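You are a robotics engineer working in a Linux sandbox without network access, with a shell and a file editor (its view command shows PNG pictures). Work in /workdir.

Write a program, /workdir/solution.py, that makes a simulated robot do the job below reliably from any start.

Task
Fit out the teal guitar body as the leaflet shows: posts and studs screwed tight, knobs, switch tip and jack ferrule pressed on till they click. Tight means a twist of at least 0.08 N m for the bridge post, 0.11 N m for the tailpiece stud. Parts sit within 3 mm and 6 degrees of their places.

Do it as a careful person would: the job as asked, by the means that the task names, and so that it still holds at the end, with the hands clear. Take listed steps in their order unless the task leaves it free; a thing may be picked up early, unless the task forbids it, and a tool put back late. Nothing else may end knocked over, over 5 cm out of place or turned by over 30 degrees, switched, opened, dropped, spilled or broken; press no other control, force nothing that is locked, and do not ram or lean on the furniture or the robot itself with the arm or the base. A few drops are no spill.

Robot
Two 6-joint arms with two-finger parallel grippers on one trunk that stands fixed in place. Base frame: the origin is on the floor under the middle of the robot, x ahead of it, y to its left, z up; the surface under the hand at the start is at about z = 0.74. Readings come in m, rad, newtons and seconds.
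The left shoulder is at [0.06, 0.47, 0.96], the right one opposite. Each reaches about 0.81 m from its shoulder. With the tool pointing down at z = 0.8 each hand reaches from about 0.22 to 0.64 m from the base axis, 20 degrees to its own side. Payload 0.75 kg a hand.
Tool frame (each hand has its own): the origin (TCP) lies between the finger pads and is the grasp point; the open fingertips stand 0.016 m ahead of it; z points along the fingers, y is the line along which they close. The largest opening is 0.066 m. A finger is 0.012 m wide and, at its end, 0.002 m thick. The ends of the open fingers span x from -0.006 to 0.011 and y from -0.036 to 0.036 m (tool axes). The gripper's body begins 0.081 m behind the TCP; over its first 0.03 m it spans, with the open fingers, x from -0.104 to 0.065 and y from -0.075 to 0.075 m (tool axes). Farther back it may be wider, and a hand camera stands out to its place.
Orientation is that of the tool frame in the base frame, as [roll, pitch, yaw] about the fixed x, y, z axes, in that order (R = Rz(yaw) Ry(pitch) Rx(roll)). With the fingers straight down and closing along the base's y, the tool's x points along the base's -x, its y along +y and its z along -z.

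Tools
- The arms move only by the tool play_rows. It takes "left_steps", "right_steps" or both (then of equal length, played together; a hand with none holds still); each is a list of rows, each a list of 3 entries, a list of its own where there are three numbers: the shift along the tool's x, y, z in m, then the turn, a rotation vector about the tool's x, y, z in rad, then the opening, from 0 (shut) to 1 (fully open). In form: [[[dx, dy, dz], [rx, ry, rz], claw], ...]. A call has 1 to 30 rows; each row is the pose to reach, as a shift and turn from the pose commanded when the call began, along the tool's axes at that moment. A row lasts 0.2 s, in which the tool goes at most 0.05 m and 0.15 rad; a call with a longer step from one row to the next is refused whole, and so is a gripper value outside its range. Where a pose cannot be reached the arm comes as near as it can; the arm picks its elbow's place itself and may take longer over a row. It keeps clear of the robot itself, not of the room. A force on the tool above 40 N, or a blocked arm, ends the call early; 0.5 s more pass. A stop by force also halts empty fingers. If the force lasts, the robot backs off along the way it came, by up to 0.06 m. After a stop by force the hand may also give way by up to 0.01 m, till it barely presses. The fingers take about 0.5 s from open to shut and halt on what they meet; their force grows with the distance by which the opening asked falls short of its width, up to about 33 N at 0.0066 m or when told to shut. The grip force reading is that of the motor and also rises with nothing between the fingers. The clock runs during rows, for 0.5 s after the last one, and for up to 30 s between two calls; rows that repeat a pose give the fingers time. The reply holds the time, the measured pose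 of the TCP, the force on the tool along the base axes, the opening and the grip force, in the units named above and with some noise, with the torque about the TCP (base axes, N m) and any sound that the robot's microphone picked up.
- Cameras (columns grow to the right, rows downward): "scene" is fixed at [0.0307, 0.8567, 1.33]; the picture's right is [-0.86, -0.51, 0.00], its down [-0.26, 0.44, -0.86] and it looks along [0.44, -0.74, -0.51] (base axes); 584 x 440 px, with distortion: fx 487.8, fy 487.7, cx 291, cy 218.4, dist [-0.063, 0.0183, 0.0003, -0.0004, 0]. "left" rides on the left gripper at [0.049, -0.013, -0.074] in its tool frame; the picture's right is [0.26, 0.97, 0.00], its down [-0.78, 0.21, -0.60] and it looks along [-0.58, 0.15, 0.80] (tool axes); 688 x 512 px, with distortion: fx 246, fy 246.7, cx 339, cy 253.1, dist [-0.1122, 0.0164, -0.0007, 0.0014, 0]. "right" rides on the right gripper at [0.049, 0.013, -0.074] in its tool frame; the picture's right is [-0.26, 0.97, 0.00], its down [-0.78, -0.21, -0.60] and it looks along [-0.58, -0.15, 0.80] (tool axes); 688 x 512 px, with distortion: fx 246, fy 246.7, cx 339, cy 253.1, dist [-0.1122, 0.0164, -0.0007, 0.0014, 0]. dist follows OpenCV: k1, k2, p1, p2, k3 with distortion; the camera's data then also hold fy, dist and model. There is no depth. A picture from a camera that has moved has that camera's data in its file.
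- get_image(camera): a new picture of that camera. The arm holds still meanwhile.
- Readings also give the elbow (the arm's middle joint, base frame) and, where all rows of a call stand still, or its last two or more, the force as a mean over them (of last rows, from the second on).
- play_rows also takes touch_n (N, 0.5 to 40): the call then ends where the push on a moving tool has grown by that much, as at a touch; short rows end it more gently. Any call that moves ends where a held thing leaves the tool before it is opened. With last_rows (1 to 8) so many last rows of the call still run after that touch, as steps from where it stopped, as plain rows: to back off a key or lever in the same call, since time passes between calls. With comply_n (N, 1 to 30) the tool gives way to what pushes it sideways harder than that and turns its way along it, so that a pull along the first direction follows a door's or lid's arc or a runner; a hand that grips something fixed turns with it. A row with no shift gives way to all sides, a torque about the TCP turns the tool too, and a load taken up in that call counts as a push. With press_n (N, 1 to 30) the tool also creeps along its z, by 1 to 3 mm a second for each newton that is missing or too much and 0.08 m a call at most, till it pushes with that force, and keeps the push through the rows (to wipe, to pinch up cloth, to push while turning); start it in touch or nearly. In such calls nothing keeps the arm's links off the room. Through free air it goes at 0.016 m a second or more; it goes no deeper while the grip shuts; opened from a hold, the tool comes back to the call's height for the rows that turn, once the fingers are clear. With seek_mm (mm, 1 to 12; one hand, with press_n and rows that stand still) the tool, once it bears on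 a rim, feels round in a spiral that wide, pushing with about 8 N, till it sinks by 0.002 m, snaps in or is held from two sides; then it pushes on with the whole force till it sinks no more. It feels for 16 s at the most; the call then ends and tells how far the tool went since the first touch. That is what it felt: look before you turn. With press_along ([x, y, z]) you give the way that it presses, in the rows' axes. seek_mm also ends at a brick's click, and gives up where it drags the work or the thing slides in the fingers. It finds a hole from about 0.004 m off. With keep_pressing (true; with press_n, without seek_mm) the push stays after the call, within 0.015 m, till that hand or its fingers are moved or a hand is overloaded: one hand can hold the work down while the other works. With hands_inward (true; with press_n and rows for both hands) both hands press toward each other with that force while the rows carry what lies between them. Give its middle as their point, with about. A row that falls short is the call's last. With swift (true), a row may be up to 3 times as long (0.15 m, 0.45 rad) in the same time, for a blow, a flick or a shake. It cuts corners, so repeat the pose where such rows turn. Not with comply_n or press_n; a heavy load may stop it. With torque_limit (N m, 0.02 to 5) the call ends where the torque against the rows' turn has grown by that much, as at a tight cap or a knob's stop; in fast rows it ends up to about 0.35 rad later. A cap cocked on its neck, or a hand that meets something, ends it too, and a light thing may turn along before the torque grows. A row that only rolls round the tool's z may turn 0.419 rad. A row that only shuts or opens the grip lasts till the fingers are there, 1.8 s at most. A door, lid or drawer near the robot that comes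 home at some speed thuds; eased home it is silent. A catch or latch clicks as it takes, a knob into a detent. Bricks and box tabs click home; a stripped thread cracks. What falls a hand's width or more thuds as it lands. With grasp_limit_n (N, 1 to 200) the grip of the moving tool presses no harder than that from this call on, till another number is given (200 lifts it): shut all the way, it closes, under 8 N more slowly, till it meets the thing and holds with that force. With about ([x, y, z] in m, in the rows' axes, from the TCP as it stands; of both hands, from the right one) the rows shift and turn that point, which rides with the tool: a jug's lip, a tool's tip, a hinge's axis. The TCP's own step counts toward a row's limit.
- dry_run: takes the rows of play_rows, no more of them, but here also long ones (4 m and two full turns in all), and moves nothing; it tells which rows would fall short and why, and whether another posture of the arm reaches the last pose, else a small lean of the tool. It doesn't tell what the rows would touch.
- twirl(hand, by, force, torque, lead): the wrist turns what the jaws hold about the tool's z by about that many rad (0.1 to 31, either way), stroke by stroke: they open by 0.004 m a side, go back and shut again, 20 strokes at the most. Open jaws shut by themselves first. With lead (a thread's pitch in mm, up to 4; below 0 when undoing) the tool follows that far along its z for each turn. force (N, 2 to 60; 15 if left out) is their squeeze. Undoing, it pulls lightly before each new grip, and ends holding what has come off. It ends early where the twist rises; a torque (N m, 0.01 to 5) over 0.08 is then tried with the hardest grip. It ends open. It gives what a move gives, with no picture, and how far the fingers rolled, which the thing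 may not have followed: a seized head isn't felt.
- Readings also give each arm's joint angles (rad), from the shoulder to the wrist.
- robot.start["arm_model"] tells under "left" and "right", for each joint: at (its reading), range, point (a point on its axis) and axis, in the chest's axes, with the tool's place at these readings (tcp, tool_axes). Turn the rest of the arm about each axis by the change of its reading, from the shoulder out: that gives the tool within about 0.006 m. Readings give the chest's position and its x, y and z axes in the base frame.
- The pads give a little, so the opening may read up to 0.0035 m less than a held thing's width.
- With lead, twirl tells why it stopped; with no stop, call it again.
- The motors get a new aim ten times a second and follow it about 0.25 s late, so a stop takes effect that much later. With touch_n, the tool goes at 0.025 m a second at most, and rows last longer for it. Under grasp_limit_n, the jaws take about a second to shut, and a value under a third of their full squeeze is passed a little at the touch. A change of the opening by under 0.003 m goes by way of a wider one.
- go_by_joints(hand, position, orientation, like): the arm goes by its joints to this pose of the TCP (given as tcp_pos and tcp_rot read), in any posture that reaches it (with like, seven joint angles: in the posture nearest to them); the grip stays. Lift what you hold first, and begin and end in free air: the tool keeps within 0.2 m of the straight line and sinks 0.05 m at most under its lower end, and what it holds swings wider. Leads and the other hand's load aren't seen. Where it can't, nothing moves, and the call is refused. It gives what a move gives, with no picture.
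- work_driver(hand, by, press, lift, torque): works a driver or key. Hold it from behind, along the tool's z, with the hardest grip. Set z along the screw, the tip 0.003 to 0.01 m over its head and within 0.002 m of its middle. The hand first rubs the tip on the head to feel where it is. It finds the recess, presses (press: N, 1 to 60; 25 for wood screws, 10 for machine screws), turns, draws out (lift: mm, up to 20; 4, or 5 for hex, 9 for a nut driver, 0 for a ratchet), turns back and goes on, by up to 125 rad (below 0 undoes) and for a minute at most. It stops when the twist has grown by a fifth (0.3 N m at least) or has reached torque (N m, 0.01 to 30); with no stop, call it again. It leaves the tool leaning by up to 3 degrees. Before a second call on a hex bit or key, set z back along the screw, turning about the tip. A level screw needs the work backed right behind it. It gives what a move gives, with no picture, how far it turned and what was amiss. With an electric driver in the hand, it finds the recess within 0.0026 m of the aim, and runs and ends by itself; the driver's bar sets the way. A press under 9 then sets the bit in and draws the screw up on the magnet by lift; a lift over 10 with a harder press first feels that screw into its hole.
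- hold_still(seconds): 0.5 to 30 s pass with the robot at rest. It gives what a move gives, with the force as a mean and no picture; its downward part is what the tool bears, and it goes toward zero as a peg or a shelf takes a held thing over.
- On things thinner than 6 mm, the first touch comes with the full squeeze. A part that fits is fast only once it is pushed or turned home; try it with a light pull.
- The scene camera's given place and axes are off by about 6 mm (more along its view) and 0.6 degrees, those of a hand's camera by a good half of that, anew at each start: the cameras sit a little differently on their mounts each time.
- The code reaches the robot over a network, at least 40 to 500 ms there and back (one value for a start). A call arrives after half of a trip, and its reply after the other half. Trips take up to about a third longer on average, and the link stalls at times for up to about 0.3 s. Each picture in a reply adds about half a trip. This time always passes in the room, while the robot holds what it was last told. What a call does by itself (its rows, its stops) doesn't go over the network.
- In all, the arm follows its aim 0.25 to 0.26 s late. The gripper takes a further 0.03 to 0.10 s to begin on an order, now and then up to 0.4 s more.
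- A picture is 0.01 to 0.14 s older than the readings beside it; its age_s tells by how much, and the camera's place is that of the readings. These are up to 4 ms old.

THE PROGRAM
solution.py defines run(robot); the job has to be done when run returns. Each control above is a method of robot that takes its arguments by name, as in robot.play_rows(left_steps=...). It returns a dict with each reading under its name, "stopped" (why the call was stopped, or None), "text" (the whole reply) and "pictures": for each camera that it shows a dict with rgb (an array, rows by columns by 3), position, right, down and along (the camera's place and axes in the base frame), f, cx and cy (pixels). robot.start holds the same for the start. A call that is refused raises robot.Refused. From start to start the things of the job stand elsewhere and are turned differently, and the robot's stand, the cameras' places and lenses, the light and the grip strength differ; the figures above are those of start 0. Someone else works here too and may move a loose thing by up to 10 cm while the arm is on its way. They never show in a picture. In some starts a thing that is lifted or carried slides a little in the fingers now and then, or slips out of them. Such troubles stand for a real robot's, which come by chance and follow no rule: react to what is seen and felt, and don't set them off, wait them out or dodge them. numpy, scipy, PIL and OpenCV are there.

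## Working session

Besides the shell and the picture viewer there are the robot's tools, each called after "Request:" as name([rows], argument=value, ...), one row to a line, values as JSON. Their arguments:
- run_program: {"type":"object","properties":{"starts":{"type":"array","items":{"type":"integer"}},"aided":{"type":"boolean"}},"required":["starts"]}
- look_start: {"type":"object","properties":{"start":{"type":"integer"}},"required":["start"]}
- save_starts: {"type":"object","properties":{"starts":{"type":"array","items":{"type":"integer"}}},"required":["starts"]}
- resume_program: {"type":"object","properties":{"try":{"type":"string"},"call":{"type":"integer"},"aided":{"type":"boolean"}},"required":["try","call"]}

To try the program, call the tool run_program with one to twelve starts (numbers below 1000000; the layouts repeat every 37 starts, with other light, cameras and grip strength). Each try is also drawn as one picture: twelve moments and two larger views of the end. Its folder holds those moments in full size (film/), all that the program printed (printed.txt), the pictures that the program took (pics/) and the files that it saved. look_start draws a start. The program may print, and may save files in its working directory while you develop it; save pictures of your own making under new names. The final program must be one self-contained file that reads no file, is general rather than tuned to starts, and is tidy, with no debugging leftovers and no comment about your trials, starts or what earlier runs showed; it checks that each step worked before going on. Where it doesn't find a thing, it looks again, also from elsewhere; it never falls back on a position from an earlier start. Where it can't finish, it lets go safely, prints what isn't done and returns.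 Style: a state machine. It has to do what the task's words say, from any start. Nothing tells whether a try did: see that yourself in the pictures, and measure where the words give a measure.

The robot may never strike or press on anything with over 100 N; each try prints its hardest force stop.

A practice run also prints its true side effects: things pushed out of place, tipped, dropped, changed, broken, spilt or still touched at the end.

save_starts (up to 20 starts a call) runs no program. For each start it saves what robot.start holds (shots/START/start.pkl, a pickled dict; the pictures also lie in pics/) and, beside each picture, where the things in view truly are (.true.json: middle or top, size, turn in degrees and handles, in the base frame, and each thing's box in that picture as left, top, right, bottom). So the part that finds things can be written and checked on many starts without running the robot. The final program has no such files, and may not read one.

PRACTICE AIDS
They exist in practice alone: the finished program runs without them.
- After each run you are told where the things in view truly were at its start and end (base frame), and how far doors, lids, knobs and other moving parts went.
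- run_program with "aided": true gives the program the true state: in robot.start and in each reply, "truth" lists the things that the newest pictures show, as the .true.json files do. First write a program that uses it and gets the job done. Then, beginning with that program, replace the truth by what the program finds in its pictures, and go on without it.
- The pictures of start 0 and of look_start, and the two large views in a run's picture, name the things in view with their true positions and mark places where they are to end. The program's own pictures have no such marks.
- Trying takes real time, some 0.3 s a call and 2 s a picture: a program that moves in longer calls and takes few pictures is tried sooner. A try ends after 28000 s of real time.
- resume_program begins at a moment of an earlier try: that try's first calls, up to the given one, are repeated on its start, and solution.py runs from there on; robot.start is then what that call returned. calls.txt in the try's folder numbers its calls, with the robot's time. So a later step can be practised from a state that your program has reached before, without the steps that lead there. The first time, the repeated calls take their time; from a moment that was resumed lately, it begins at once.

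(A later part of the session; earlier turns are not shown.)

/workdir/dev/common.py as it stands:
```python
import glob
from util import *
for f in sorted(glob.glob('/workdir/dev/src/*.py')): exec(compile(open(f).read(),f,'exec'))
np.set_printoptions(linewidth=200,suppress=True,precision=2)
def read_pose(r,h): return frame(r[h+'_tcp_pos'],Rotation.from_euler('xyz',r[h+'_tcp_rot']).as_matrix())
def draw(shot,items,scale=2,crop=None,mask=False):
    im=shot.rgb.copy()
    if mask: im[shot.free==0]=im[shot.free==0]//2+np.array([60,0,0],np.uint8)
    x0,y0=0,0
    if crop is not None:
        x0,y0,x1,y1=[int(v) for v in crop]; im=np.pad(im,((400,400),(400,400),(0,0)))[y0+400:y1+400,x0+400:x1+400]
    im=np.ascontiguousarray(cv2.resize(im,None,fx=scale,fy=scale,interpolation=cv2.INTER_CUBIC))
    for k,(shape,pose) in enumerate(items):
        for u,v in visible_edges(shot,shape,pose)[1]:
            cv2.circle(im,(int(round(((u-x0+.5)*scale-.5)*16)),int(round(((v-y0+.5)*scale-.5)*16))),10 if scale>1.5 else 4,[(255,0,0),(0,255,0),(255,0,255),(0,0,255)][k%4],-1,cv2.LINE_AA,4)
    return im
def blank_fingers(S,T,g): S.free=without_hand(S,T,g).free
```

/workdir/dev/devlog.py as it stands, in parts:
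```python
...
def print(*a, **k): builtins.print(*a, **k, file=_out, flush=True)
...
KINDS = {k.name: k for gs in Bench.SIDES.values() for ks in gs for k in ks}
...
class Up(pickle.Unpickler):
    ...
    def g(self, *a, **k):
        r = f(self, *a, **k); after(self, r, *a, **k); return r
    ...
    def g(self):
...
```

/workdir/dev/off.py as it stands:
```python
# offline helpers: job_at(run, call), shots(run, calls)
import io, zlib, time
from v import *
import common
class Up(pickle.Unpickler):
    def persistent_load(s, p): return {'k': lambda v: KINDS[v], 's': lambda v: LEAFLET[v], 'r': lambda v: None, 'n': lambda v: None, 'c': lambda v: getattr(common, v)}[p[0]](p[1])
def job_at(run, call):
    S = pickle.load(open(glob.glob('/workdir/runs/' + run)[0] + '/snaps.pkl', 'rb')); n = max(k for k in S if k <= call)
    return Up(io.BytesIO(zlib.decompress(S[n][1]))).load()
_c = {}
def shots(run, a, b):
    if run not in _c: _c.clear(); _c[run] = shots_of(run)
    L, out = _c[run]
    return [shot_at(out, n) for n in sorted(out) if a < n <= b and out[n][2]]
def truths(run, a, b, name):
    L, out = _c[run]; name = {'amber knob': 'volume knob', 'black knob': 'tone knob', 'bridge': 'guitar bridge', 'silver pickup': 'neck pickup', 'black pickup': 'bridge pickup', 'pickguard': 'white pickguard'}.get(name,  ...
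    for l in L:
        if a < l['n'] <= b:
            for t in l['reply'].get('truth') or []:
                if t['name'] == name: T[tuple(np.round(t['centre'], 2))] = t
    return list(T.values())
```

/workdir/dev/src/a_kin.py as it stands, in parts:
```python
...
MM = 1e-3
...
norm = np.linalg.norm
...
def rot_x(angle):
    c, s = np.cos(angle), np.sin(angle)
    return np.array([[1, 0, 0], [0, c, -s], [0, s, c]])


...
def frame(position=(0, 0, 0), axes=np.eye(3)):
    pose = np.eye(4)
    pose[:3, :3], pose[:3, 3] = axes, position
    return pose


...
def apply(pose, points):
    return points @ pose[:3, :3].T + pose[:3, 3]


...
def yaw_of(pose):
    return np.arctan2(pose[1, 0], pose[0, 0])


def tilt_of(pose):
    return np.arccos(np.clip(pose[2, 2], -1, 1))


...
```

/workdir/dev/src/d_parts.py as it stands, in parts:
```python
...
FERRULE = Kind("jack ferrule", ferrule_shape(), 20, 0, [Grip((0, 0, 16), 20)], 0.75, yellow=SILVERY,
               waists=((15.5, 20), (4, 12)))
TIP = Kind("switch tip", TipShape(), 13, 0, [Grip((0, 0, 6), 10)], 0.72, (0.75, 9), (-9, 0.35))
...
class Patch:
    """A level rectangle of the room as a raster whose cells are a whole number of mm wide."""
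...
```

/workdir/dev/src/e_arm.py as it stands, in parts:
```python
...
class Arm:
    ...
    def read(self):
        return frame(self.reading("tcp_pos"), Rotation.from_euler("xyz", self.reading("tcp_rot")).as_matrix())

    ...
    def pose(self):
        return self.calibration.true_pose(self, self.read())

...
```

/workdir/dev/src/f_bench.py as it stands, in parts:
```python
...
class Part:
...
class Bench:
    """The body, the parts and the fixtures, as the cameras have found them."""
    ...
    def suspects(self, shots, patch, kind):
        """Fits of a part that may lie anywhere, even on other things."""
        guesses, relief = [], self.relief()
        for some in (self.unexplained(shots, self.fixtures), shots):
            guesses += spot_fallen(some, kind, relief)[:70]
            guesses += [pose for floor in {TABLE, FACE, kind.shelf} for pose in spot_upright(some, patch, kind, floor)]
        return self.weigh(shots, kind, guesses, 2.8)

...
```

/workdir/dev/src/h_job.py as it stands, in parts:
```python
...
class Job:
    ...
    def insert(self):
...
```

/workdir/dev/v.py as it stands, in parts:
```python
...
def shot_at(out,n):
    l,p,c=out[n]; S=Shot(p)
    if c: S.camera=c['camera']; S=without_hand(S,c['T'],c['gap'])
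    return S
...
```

View /tmp/a.png

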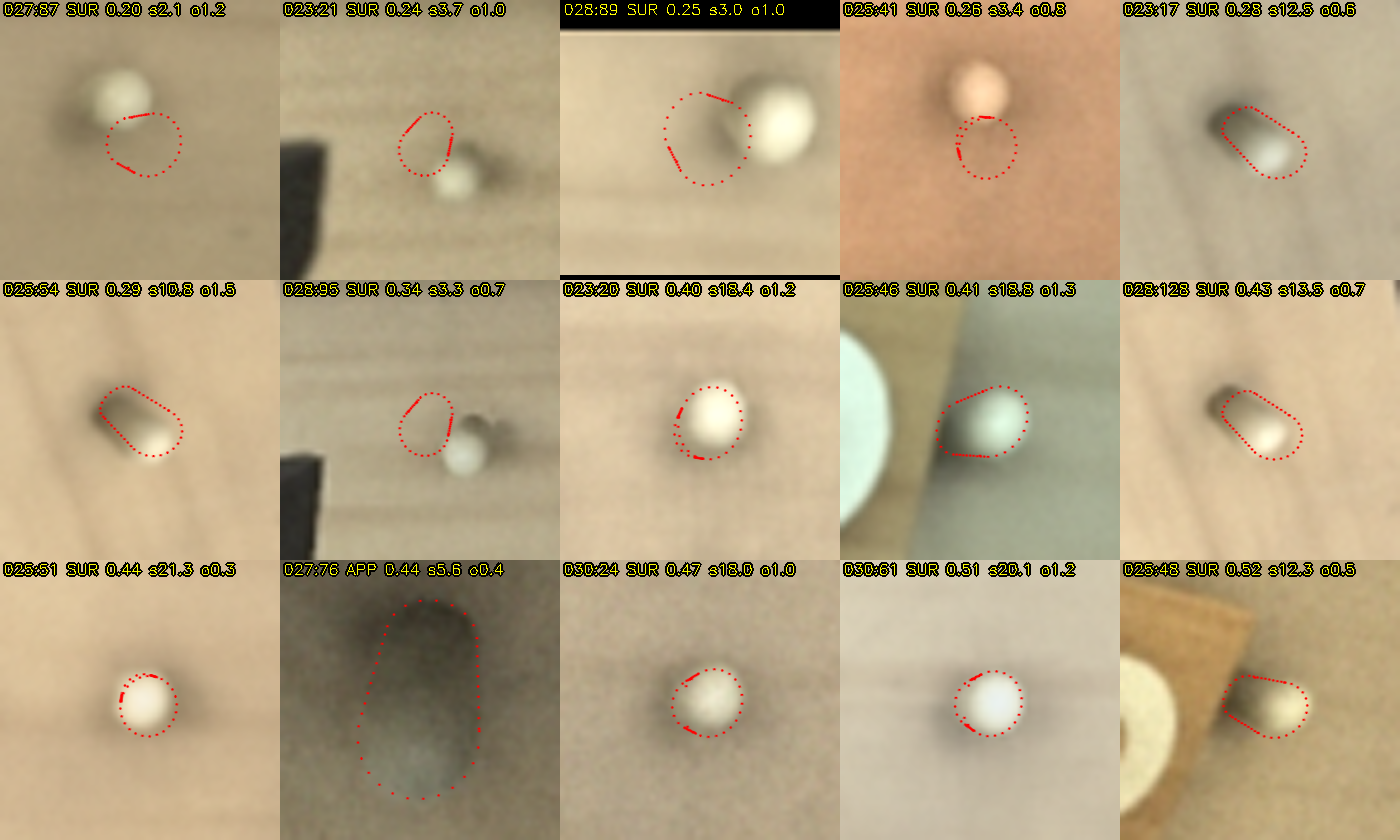

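```bash
cd /workdir/dev; cat > t30.py <<'E'
# search for the tip in every recorded left-side search, with a low threshold
from off import *
import off,re
_w=Bench.weigh; Bench.weigh=lambda s,sh,k,g,e:_w(s,sh,k,g,1.5)
for run in sys.argv[1:]:
    shots(run,0,1); L,out=off._c[run]; txt=open('/workdir/runs/%s/out.txt'%run).read(); T=truths(run,0,9999,'switch tip'); print(run,T[0]['centre'] if T else '')
    for m in re.finditer(r'   weigh#(\d+) (.*)',txt):
        n=int(m.group(1)); tag=out[n][0]['tag']
        if tag!='SEARCH' or out[n][0]['args']['camera']!='left': continue
        ns=[k for k in sorted(out) if k<=n][-4:]; S=[shot_at(out,k) for k in ns]; j=job_at(run,ns[0]); b=j.bench; b.decoys=[]
        B=out[n][2]['body']; b.calibration.state[:4]=np.r_[B[:3,3],yaw_of(B)]; P=out[n][2]['parts']; b.parts=[Part(KINDS[k],p) for k,p,_ in P if k!='switch tip']
        if run[-2:] in('24','61'): b.parts.append(Part(FERRULE,frame((.4245,.352,.76),rot_x(np.pi))))
        spot=np.mean([out[k][2]["T"][:2,3] for k in ns],0)-(.03,0); r=b.suspects(S,Patch(spot-.18,spot+.18),TIP); D=[]
        for f in r:
            if all(norm(f.pose[:3,3]-g.pose[:3,3])>.025 for g in D): D.append(f)
        print('  ',n,(spot/MM).round(),' '.join('e%.1f/%.2f(%d,%d,%d)t%d'%(f.evidence,f.support,*(apply(f.pose,TIP.middle)/MM),np.degrees(tilt_of(f.pose))) for f in D[:4]),flush=True)
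E
(python3 t30.py 030_start24 030_start61 028_start94 027_start80 030_start27 > /tmp/o1 2>&1 &  python3 t30.py 027_start87 027_start86 027_start76 023_start20 > /tmp/o2 2>&1; wait); cat /tmp/o1 /tmp/o2
```

```text
030_start24 [0.388, 0.423, 0.749]
   65 [460. 400.] e3.0/0.54(389,419,748)t13
   95 [320. 260.] e5.1/0.66(390,420,749)t2 e4.4/0.57(414,209,791)t168 e3.6/0.50(376,157,796)t165 e2.4/0.45(245,375,749)t29
030_start61 [0.388, 0.423, 0.749]
   65 [460. 399.] e3.5/0.60(390,420,747)t2 e5.0/0.66(421,355,764)t48
   82 [320. 259.] e6.4/0.74(390,419,750)t2 e2.8/0.57(422,124,795)t10 e2.0/0.43(245,230,752)t40
028_start94 [0.371, 0.393, 0.749]
   652 [460. 400.] e3.9/0.58(368,394,747)t171
   669 [460. 520.] e5.4/0.73(368,393,750)t1
027_start80 
   744 [460. 400.] e4.4/0.63(389,405,747)t163
030_start27 
   80 [600. 353.] e5.6/0.69(659,290,749)t2 e4.1/0.60(502,433,787)t12
   110 [320. 259.] e2.8/0.49(244,323,745)t51 e3.5/0.49(375,160,796)t156 e2.7/0.43(287,421,741)t75 e2.3/0.47(244,230,744)t47
027_start87 [0.399, 0.455, 0.749]
   479 [457. 127.] e3.7/0.59(415,125,790)t22 e4.7/0.69(406,212,787)t18 e2.2/0.44(374,152,800)t18 e2.0/0.51(630,293,793)t11
   696 [499. 128.] e3.4/0.51(431,111,790)t75 e3.0/0.60(389,287,796)t14
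   726 [458. 126.] e3.9/0.58(406,211,787)t160 e1.8/0.49(630,294,792)t11
   1125 [460. 400.] e4.5/0.64(392,454,749)t175 e5.1/0.60(556,382,759)t60 e4.4/0.56(504,474,764)t28
   1142 [460. 520.] e3.7/0.62(392,454,748)t2 e3.3/0.66(339,437,794)t13 e5.2/0.66(560,452,759)t62 e2.7/0.42(441,635,743)t82
   1159 [460. 259.] e2.0/0.47(637,335,791)t4 e2.0/0.42(367,162,800)t8 e1.9/0.44(405,362,787)t18
   1176 [600. 520.] e2.2/0.44(655,367,788)t17
   1193 [320. 520.] e4.3/0.62(391,455,749)t2 e2.5/0.47(265,633,743)t89 e1.9/0.43(201,388,798)t8
   1210 [600. 260.] 
   1320 [389. 457.] e4.8/0.63(353,405,749)t5 e2.1/0.41(283,302,798)t21
   1421 [460. 400.] 
   1438 [460. 519.] e3.3/0.65(339,437,794)t12 e5.1/0.63(558,453,759)t75 e2.1/0.43(370,634,744)t82
   1455 [460. 259.] e2.2/0.42(371,243,786)t86
   1472 [600. 521.] e2.2/0.46(477,635,742)t86
   1489 [320. 519.] e2.3/0.45(265,633,744)t84 e2.1/0.43(235,570,750)t61 e1.7/0.41(201,388,798)t9 e1.5/0.41(190,349,751)t4
   1506 [600. 260.] 
   1523 [320. 260.] e2.7/0.48(237,278,750)t70 e2.1/0.44(238,228,746)t28 e1.9/0.44(273,282,751)t13
027_start86 
   640 [460. 400.] e5.1/0.76(595,303,747)t173 e5.8/0.63(538,445,759)t78
027_start76 
   749 [600. 444.] e4.3/0.56(622,443,745)t174
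   779 [600. 520.] e4.2/0.62(622,443,745)t2
   830 [360. 388.] e4.3/0.62(320,368,750)t42 e3.8/0.56(325,226,795)t15 e3.2/0.47(371,270,800)t158 e3.2/0.48(327,287,800)t167
   883 [537. 371.] e5.3/0.60(537,368,752)t33 e2.6/0.50(641,254,750)t14
023_start20 [0.371, 0.393, 0.749]
   673 [460. 400.] e3.8/0.56(369,391,746)t167
   690 [460. 520.] e4.7/0.67(368,393,749)t0 e2.2/0.42(361,683,744)t84
```

```bash
cd /workdir/dev; ls src; cat ed.py; cat > /tmp/e.py <<'E'
import sys; sys.path.insert(0,'/workdir/dev')
from ed import *
import glob,os
def which(t): return [os.path.basename(f)[0] for f in sorted(glob.glob('/workdir/dev/src/*.py')) if t in open(f).read()][0]
print(which('def grasp_on'),which('def confirm'),which('def take'),which('class Load'))
E
python3 /tmp/e.py; grep -n "SPARE\|\.width" src/*.py | cut -c1-170
```

```text
a_kin.py
b_vis.py
c_body.py
d_parts.py
e_arm.py
f_bench.py
g_plan.py
h_job.py
class F:
    def __init__(s,n):
        import glob; s.p=glob.glob('/workdir/dev/src/%s*.py'%n)[0] if len(n)==1 else n; s.s=open(s.p).read()
    def sub(s,a,b):
        assert s.s.count(a)>=1,a
        s.s=s.s.replace(a,b); return s
    def cut(s,a,z,b):
        i=s.s.index(a); j=s.s.index(z,i) if z else len(s.s); s.s=s.s[:i]+b+s.s[j:]; return s
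    def __enter__(s): return s
    def __exit__(s,t,*a):
        if t is None: open(s.p,'w').write(s.s)
g f h h
src/g_plan.py:3:SPARE = 11 * MM     # by how much the fingers open beyond a part's width
src/g_plan.py:20:    half = (grip.width * MM + SPARE) / 2
src/g_plan.py:24:    bite = kind.height - apply(tool, PAD_END)[2] - abs(np.sin(roll)) * grip.width * MM / 2
src/g_plan.py:27:    return Grasp(tool, grip.width * MM, cost, seats)
src/g_plan.py:43:        pinches = [(*waist, 0) for waist in kind.waists or [(middle, grip.width)]] + [(middle, 2 * middle, np.pi / 2)]
src/g_plan.py:54:    tool, width = grasp.tool, grasp.width
src/g_plan.py:62:    lowest = (np.r_[corners, apply(tool, hand_points(width + SPARE))] @ axes[2]).min()
src/g_plan.py:140:        tools, widths = np.array([grasp.tool for grasp in grasps]), np.array([grasp.width for grasp in grasps])
src/g_plan.py:144:            costs[n, these] = self.ease(arm, place, poses[:, these], tools[these], width + SPARE).min(0)
src/g_plan.py:158:        return poses[self.ease(arm, place, poses, grasp.tool, grasp.width + SPARE).argmin()]
src/h_job.py:135:        arm.grip(max(arm.gap, 0 if kind.period else 2 * kind.radius - MM) + SPARE)
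src/h_job.py:146:        self.level, self.opening = (part.pose - bench.body)[2, 3] / MM, self.thread.grip.width * MM + 8 * MM
src/h_job.py:204:        return abs(self.gap / MM - self.thread.grip.width) < 5
src/h_job.py:419:        self.arm.opening = min(FULL_GAP, self.grasp.width + 24 * MM)
src/h_job.py:431:        arm, load, part, width = self.arm, self.load, self.part, self.grasp.width
src/h_job.py:432:        arm.opening = min(FULL_GAP, width + SPARE)
src/h_job.py:444:            arm.grip(width + SPARE)
src/h_job.py:586:        arm.grip(kind.grips[0].width * MM + 26 * MM)
src/h_job.py:624:            arm.grip(arm.gap + SPARE)
```

```bash
cd /workdir/dev; ls; wc -l src/*
```

```text
arm1.py
arm2.py
arm3.py
ba0.py
ba1.py
body1.py
body2.py
body3.py
bodypar.pkl
bodyviews.pkl
bodyviews2.pkl
build.py
cal1.py
col1.py
common.py
crops.py
det1.py
det2.py
devlog.py
dims.py
drops.py
e1.py
e2.py
e3.py
e4.py
e5.py
e6.py
ed.py
fing.py
fing2.py
fx1.py
jl.py
kin.py
lag1.py
lag2.py
lf1.py
lib0.py
o.sh
off.py
old
parts0.py
parts1.py
parts2.py
parts3.py
parts4.py
parts5.py
parts6.py
plan1.py
poses005.pkl
pv.py
q.py
quiet.py
r.sh
s.py
sh.py
src
sw1.py
t1.py
t10.py
t11.py
t12.py
t13.py
t14.py
t15.py
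t16.py
t17.py
t18.py
t19.py
t2.py
t20.py
t21.py
t22.py
t23.py
t24.py
t25.py
t26.py
t27.py
t28.py
t29.py
t3.py
t30.py
t4.py
t5.py
t6.py
t7.py
t8.py
t9.py
truth.pkl
truth2.pkl
util.py
v.py
views.pkl
vis0.py
x0.py
x1.py
x2.py
x3.py
y1.py
y2.py
y20.py
y21.py
y22.py
y23.py
y24.py
y3.py
y4.py
   161 src/a_kin.py
   301 src/b_vis.py
   187 src/c_body.py
   340 src/d_parts.py
   254 src/e_arm.py
   210 src/f_bench.py
   182 src/g_plan.py
   630 src/h_job.py
  2265 total
```

```bash
cd /workdir/dev; cat -n src/g_plan.py
```

```text
     1	# ---------------------------------------------------------------- the way of a part to its seat
     2	
     3	SPARE = 11 * MM     # by how much the fingers open beyond a part's width
     4	
     5	
     6	@dataclass
     7	class Grasp:
     8	    tool: np.ndarray    # the tool's pose in the part's frame
     9	    width: float
    10	    cost: float
    11	    seats: bool
    12	    aside: float = 0.0  # how far the part lies off the middle of the open fingers
    13	
    14	
    15	def grasp_on(kind, grip, pitch, roll=0.0, skew=0.0):
    16	    """The tool leans about the line on which it closes by the pitch, and across it by the roll."""
    17	    axes = rot_z(grip.heading + skew) @ rot_x(roll) @ rot_y(pitch) @ DOWN
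    18	    along_pad = FINGER_OFFSET - (kind.height < 4 * MM) * np.clip(20 * axes[2, 0], -3, 3) * MM
    19	    tool = frame((np.array(grip.point) + 3 * UP) * MM, axes) @ frame((-along_pad, 0, 3 * MM - FINGERTIP))
    20	    half = (grip.width * MM + SPARE) / 2
    21	    lowest = apply(tool, PAD_END + list(product((-4.9 * MM, 4.9 * MM), (-half, half), [0])))[:, 2].min()
    22	    floor = min(grip.point[2], 3) if roll else grip.point[2]
    23	    tool = shifted(tool, UP * (floor * MM - lowest))
    24	    bite = kind.height - apply(tool, PAD_END)[2] - abs(np.sin(roll)) * grip.width * MM / 2
    25	    cost = np.inf if roll and bite < 3 * MM else grip.cost + 1.5 * bool(roll or skew) + 12 * (roll ** 2 + skew ** 2)
    26	    seats = grip.seats and not (roll or skew) and (abs(pitch) < 0.65 or bool(kind.waists))
    27	    return Grasp(tool, grip.width * MM, cost, seats)
    28	
    29	
    30	def grasps_on(kind):
    31	    slants = np.radians([0, -11, 11, -22, 22] if kind.period == np.pi else [0])
    32	    choices = product(kind.grips, np.radians(np.arange(-48, 49, 4)), slants, slants)
    33	    return [grasp for grasp in (grasp_on(kind, *choice) for choice in choices) if grasp.cost < np.inf]
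    34	
    35	
    36	def rescue_grasps(kind):
    37	    """Grasps from all sides, for a part that has fallen over or is hemmed in."""
    38	    middle = kind.middle[2] / MM
    39	    # How many mm deep and aside the fingertips come down, their turn about the part's axis, and what that costs.
    40	    ways = ((4, 0, 0, 1), (1.5, 0, 0, 4), (2.5, -4, 0, 5), (2.5, 4, 0, 5),
    41	            (-1, 0, 0, 14), (-1, 0, -0.09, 15), (-1, 0, 0.09, 15))
    42	    for grip, pitch, (depth, aside, turn, cost) in product(kind.grips, np.radians(np.arange(0, 360, 8)), ways):
    43	        pinches = [(*waist, 0) for waist in kind.waists or [(middle, grip.width)]] + [(middle, 2 * middle, np.pi / 2)]
    44	        for rank, (height, width, side) in enumerate(pinches):
    45	            axes = rot_z(grip.heading + turn) @ rot_x(side) @ rot_y(pitch) @ DOWN
    46	            tool = frame(np.array([*grip.point[:2], height]) * MM, axes) @ frame(depth * MM * UP - PAD_END)
    47	            if (depth > 0 or not rank) and not kind.shape.holds(apply(tool, hand_points(width * MM)), -1.6).any():
    48	                tool = tool @ frame((0, -aside * MM, 0))
    49	                yield Grasp(tool, width * MM, cost + grip.cost + 3 * rank, False, aside * MM)
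    50	
    51	
    52	def release(kind, grasp):
    53	    """The pose on a floor in which a part is let go: as upright as the hand allows, unless it would topple back."""
    54	    tool, width = grasp.tool, grasp.width
    55	    if lean_of(tool) < np.pi / 4:
    56	        return np.eye(4)
    57	    axis, corners = np.cross(UP, tool[:3, 2] + 1e-6), kind.shape.corners
    58	    angles = lean_of(tool) + np.radians(np.arange(-45, 46, 3))
    59	    turns = Rotation.from_rotvec(np.outer(angles, axis / norm(axis))).as_matrix()
    60	    energies = -((corners - kind.filling.mean(0)) @ turns[:, 2].T).min(0)
    61	    axes = turns[np.argmax(np.diff(energies, append=1) > 0)]
    62	    lowest = (np.r_[corners, apply(tool, hand_points(width + SPARE))] @ axes[2]).min()
    63	    return frame(-axes @ kind.middle * (1, 1, 0) - lowest * UP, axes)
    64	
    65	
    66	HEADINGS = np.radians(np.arange(0, 360, 15))
    67	
    68	
    69	@dataclass
    70	class Place:
    71	    """A pose of a part, the cost of setting it down there, and for each heading the further cost if it topples."""
    72	    pose: np.ndarray
    73	    cost: float = 0.0
    74	    toppling: tuple = (0,) * len(HEADINGS)
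    75	
    76	
    77	class Route:
    78	    """The places where a part can be set down and taken anew, each with the cost of going on from there."""
    79	
    80	    REGRASP, HOPELESS = 4.0, 25.0
    81	    # Where to set a part down, on which floor, how many spots to try, and the costs of standing or laying it there.
    82	    STAGES = [((0.37, 0), FACE, 3, 0, 30), ((0.37, 0), TABLE, 2, 3, 30),
    83	              ((0.46, 0.36), TABLE, 2, 1, 5), ((0.46, -0.33), TABLE, 2, 1, 5)]
    84	
    85	    def __init__(self, bench, part, step):
    86	        self.bench, self.kind, self.relief = bench, part.kind, bench.relief(but=part)
    87	        self.start, self.seat = Place(part.pose), Place(bench.body @ step.seat())
    88	        self.stages, self.grasps = list(self.find_stages(part)), grasps_on(part.kind)
    89	        seating = [grasp for grasp in self.grasps if grasp.seats]
    90	        at_seat = self.costs(self.seat, seating)
    91	        at_stages = np.array([self.costs(stage, seating) for stage in self.stages])
    92	        retaking = at_stages + [grasp.cost for grasp in seating] + self.REGRASP
    93	        self.onward = np.full(len(self.stages), np.inf)
    94	        for _ in range(3):
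    95	            remainder = np.minimum(at_seat, (at_stages + self.onward[:, None, None]).min(0))
    96	            self.onward = (retaking + remainder).min((1, 2)) + [stage.cost for stage in self.stages]
    97	        if tilt_of(part.pose) > 0.1 or self.costs(self.start, self.grasps).min() > self.HOPELESS:
    98	            self.grasps += rescue_grasps(part.kind)
    99	
   100	    def find_stages(self, part):
   101	        """Free level places: in the middle, where both hands reach, and roomy ones at the sides."""
   102	        body, kind = self.bench.body, self.kind
   103	        spots = np.array(list(product(body[0, 3] + np.arange(-0.17, 0.1, 0.008), np.arange(-0.46, 0.46, 0.008), [0])))
   104	        spots[:, 2] = self.bench.floors(spots)
   105	        rough = self.bench.relief(but=part)
   106	        for hollow in BODY.hollows:
   107	            rough.add(apply(body, hollow) + 2 * MM * UP)
   108	        yaws = np.arange(0, kind.period or 0.1, np.pi / 6)
   109	        for yaw, (anchor, floor, count, standing, laying) in product(yaws, self.STAGES):
   110	            poses = np.array([frame(spot, rot_z(yaw)) for spot in spots[spots[:, 2] == floor]])
   111	            poses = poses[rough.depths(kind.cloud * (1, 1, 0), poses)[:, 2] < 0.7 * MM]
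   112	            crowding = sum(rough.overlap(around(kind.radius + room, 24), poses) > MM for room in (0, 0.012, 0.024))
   113	            distances = norm((poses[:, :2, 3] - anchor) * (0.6, 1), axis=1)
   114	            near = poses[np.argsort(distances + 0.1 * abs(anchor[1]) * crowding)]
   115	            for _ in range(count if kind.period else 2 * count):
   116	                yield from (Place(pose, standing, laying + self.righting(pose)) for pose in near[:1])
   117	                near = near[norm(near[:, :2, 3] - near[:1, :2, 3], axis=1) > 30 * MM]
   118	
   119	    def righting(self, pose):
   120	        """For each heading, the cost of getting at the top end of a part that has toppled about that way."""
   121	        tool = frame(8 * MM * UP, rot_y(np.pi / 4) @ rot_x(np.pi)) @ frame(-PAD_END)
   122	        tools = np.array([frame(pose[:3, 3], rot_z(heading)) for heading in HEADINGS]) @ tool
   123	        costs = np.min([arm.strain(tools) for arm in self.bench.arms], 0) + self.relief.cost(hand_points(0.03), tools)
   124	        return gaussian_filter1d(np.minimum(costs, self.HOPELESS), 1.5, mode="wrap")
   125	
   126	    def ease(self, arm, place, poses, tools, opening):
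   127	        """The cost of holding the part at each of an array of poses in the frame of a place."""
   128	        poses = place.pose @ poses
   129	        tools, headings = poses @ tools, np.arctan2(poses[..., 1, 2], poses[..., 0, 2])
   130	        costs = arm.strain(tools) + 6 * lean_of(tools) ** 2 + 40 * tools[..., 2, 1] ** 2 * (not self.kind.period)
   131	        costs += np.interp(headings, HEADINGS, place.toppling, period=2 * np.pi) * (poses[..., 2, 2] < np.cos(0.15))
   132	        fine = (costs < np.inf) & (lean_of(tools) < 0.95)
   133	        if fine.any():
   134	            costs[fine] += self.relief.cost(hand_points(opening), tools[fine])
   135	        return np.where(fine, costs, np.inf)
   136	
   137	    def costs(self, place, grasps, releases=None):
   138	        """For each arm and grasp, the cost of holding the part at a place, or in its pose of release there."""
   139	        poses = self.kind.turns[:, None] @ np.array(releases or [np.eye(4)] * len(grasps))
   140	        tools, widths = np.array([grasp.tool for grasp in grasps]), np.array([grasp.width for grasp in grasps])
   141	        costs = np.zeros((2, len(grasps)))
   142	        for (n, arm), width in product(enumerate(self.bench.arms), set(widths)):
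   143	            these = widths == width
   144	            costs[n, these] = self.ease(arm, place, poses[:, these], tools[these], width + SPARE).min(0)
   145	        return costs
   146	
   147	    def ways_on(self, grasps):
   148	        """For the seat and each stage, for each arm and each grasp, the cost of the whole way by that place."""
   149	        releases = [release(self.kind, grasp) for grasp in grasps]
   150	        tilts = np.array([tilt_of(pose) for pose in releases])
   151	        return np.array([self.costs(self.seat, grasps) + [0 if grasp.seats else np.inf for grasp in grasps]]
   152	                        + [self.costs(stage, grasps, releases) + onward + 12 * tilts
   153	                           for stage, onward in zip(self.stages, self.onward)])
   154	
   155	    def easiest(self, arm, place, grasp, pose=np.eye(4)):
   156	        """The easiest to hold among the part's equal poses in the frame of a place."""
   157	        poses = self.kind.turns @ pose
   158	        return poses[self.ease(arm, place, poses, grasp.tool, grasp.width + SPARE).argmin()]
   159	
   160	    def first_grasp(self, fumbles):
   161	        """The arm and the grasp to begin with, unlike the tool poses that have failed, and the cost of the way."""
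   162	        taking = self.costs(self.start, self.grasps) + [grasp.cost for grasp in self.grasps]
   163	        tools = self.start.pose @ self.kind.turns[:, None] @ np.array([grasp.tool for grasp in self.grasps])
   164	        for fumble in fumbles:
   165	            taking += 8 * np.maximum(0, 1 - norm((tools - fumble) * (2, 2, 2, 70), axis=(2, 3))).max(0)
   166	        order = np.argsort(taking.min(0))
   167	        handy = [n for rank, n in enumerate(order) if rank < 120 or self.grasps[n].seats]
   168	        costs = taking[:, handy] + self.ways_on([self.grasps[n] for n in handy]).min(0)
   169	        side, best = np.unravel_index(costs.argmin(), costs.shape)
   170	        arm, grasp = self.bench.arms[side], self.grasps[handy[best]]
   171	        return arm, replace(grasp, tool=self.easiest(arm, self.start, grasp) @ grasp.tool), costs.min()
   172	
   173	    def destination(self, arm, hold, seats):
   174	        """The best place to which to bring the part as it is held, and its pose in the frame of that place."""
   175	        grasp = Grasp(inverse(hold), arm.gap, 0, seats)
   176	        best = self.ways_on([grasp])[:, self.bench.arms.index(arm), 0]
   177	        if seats and best[0] <= best.min() + 1:
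   178	            return self.seat, self.easiest(arm, self.seat, grasp)
   179	        stage = self.stages[best[1:].argmin()]
   180	        return stage, self.easiest(arm, stage, grasp, release(self.kind, grasp))
   181	
   182	
```

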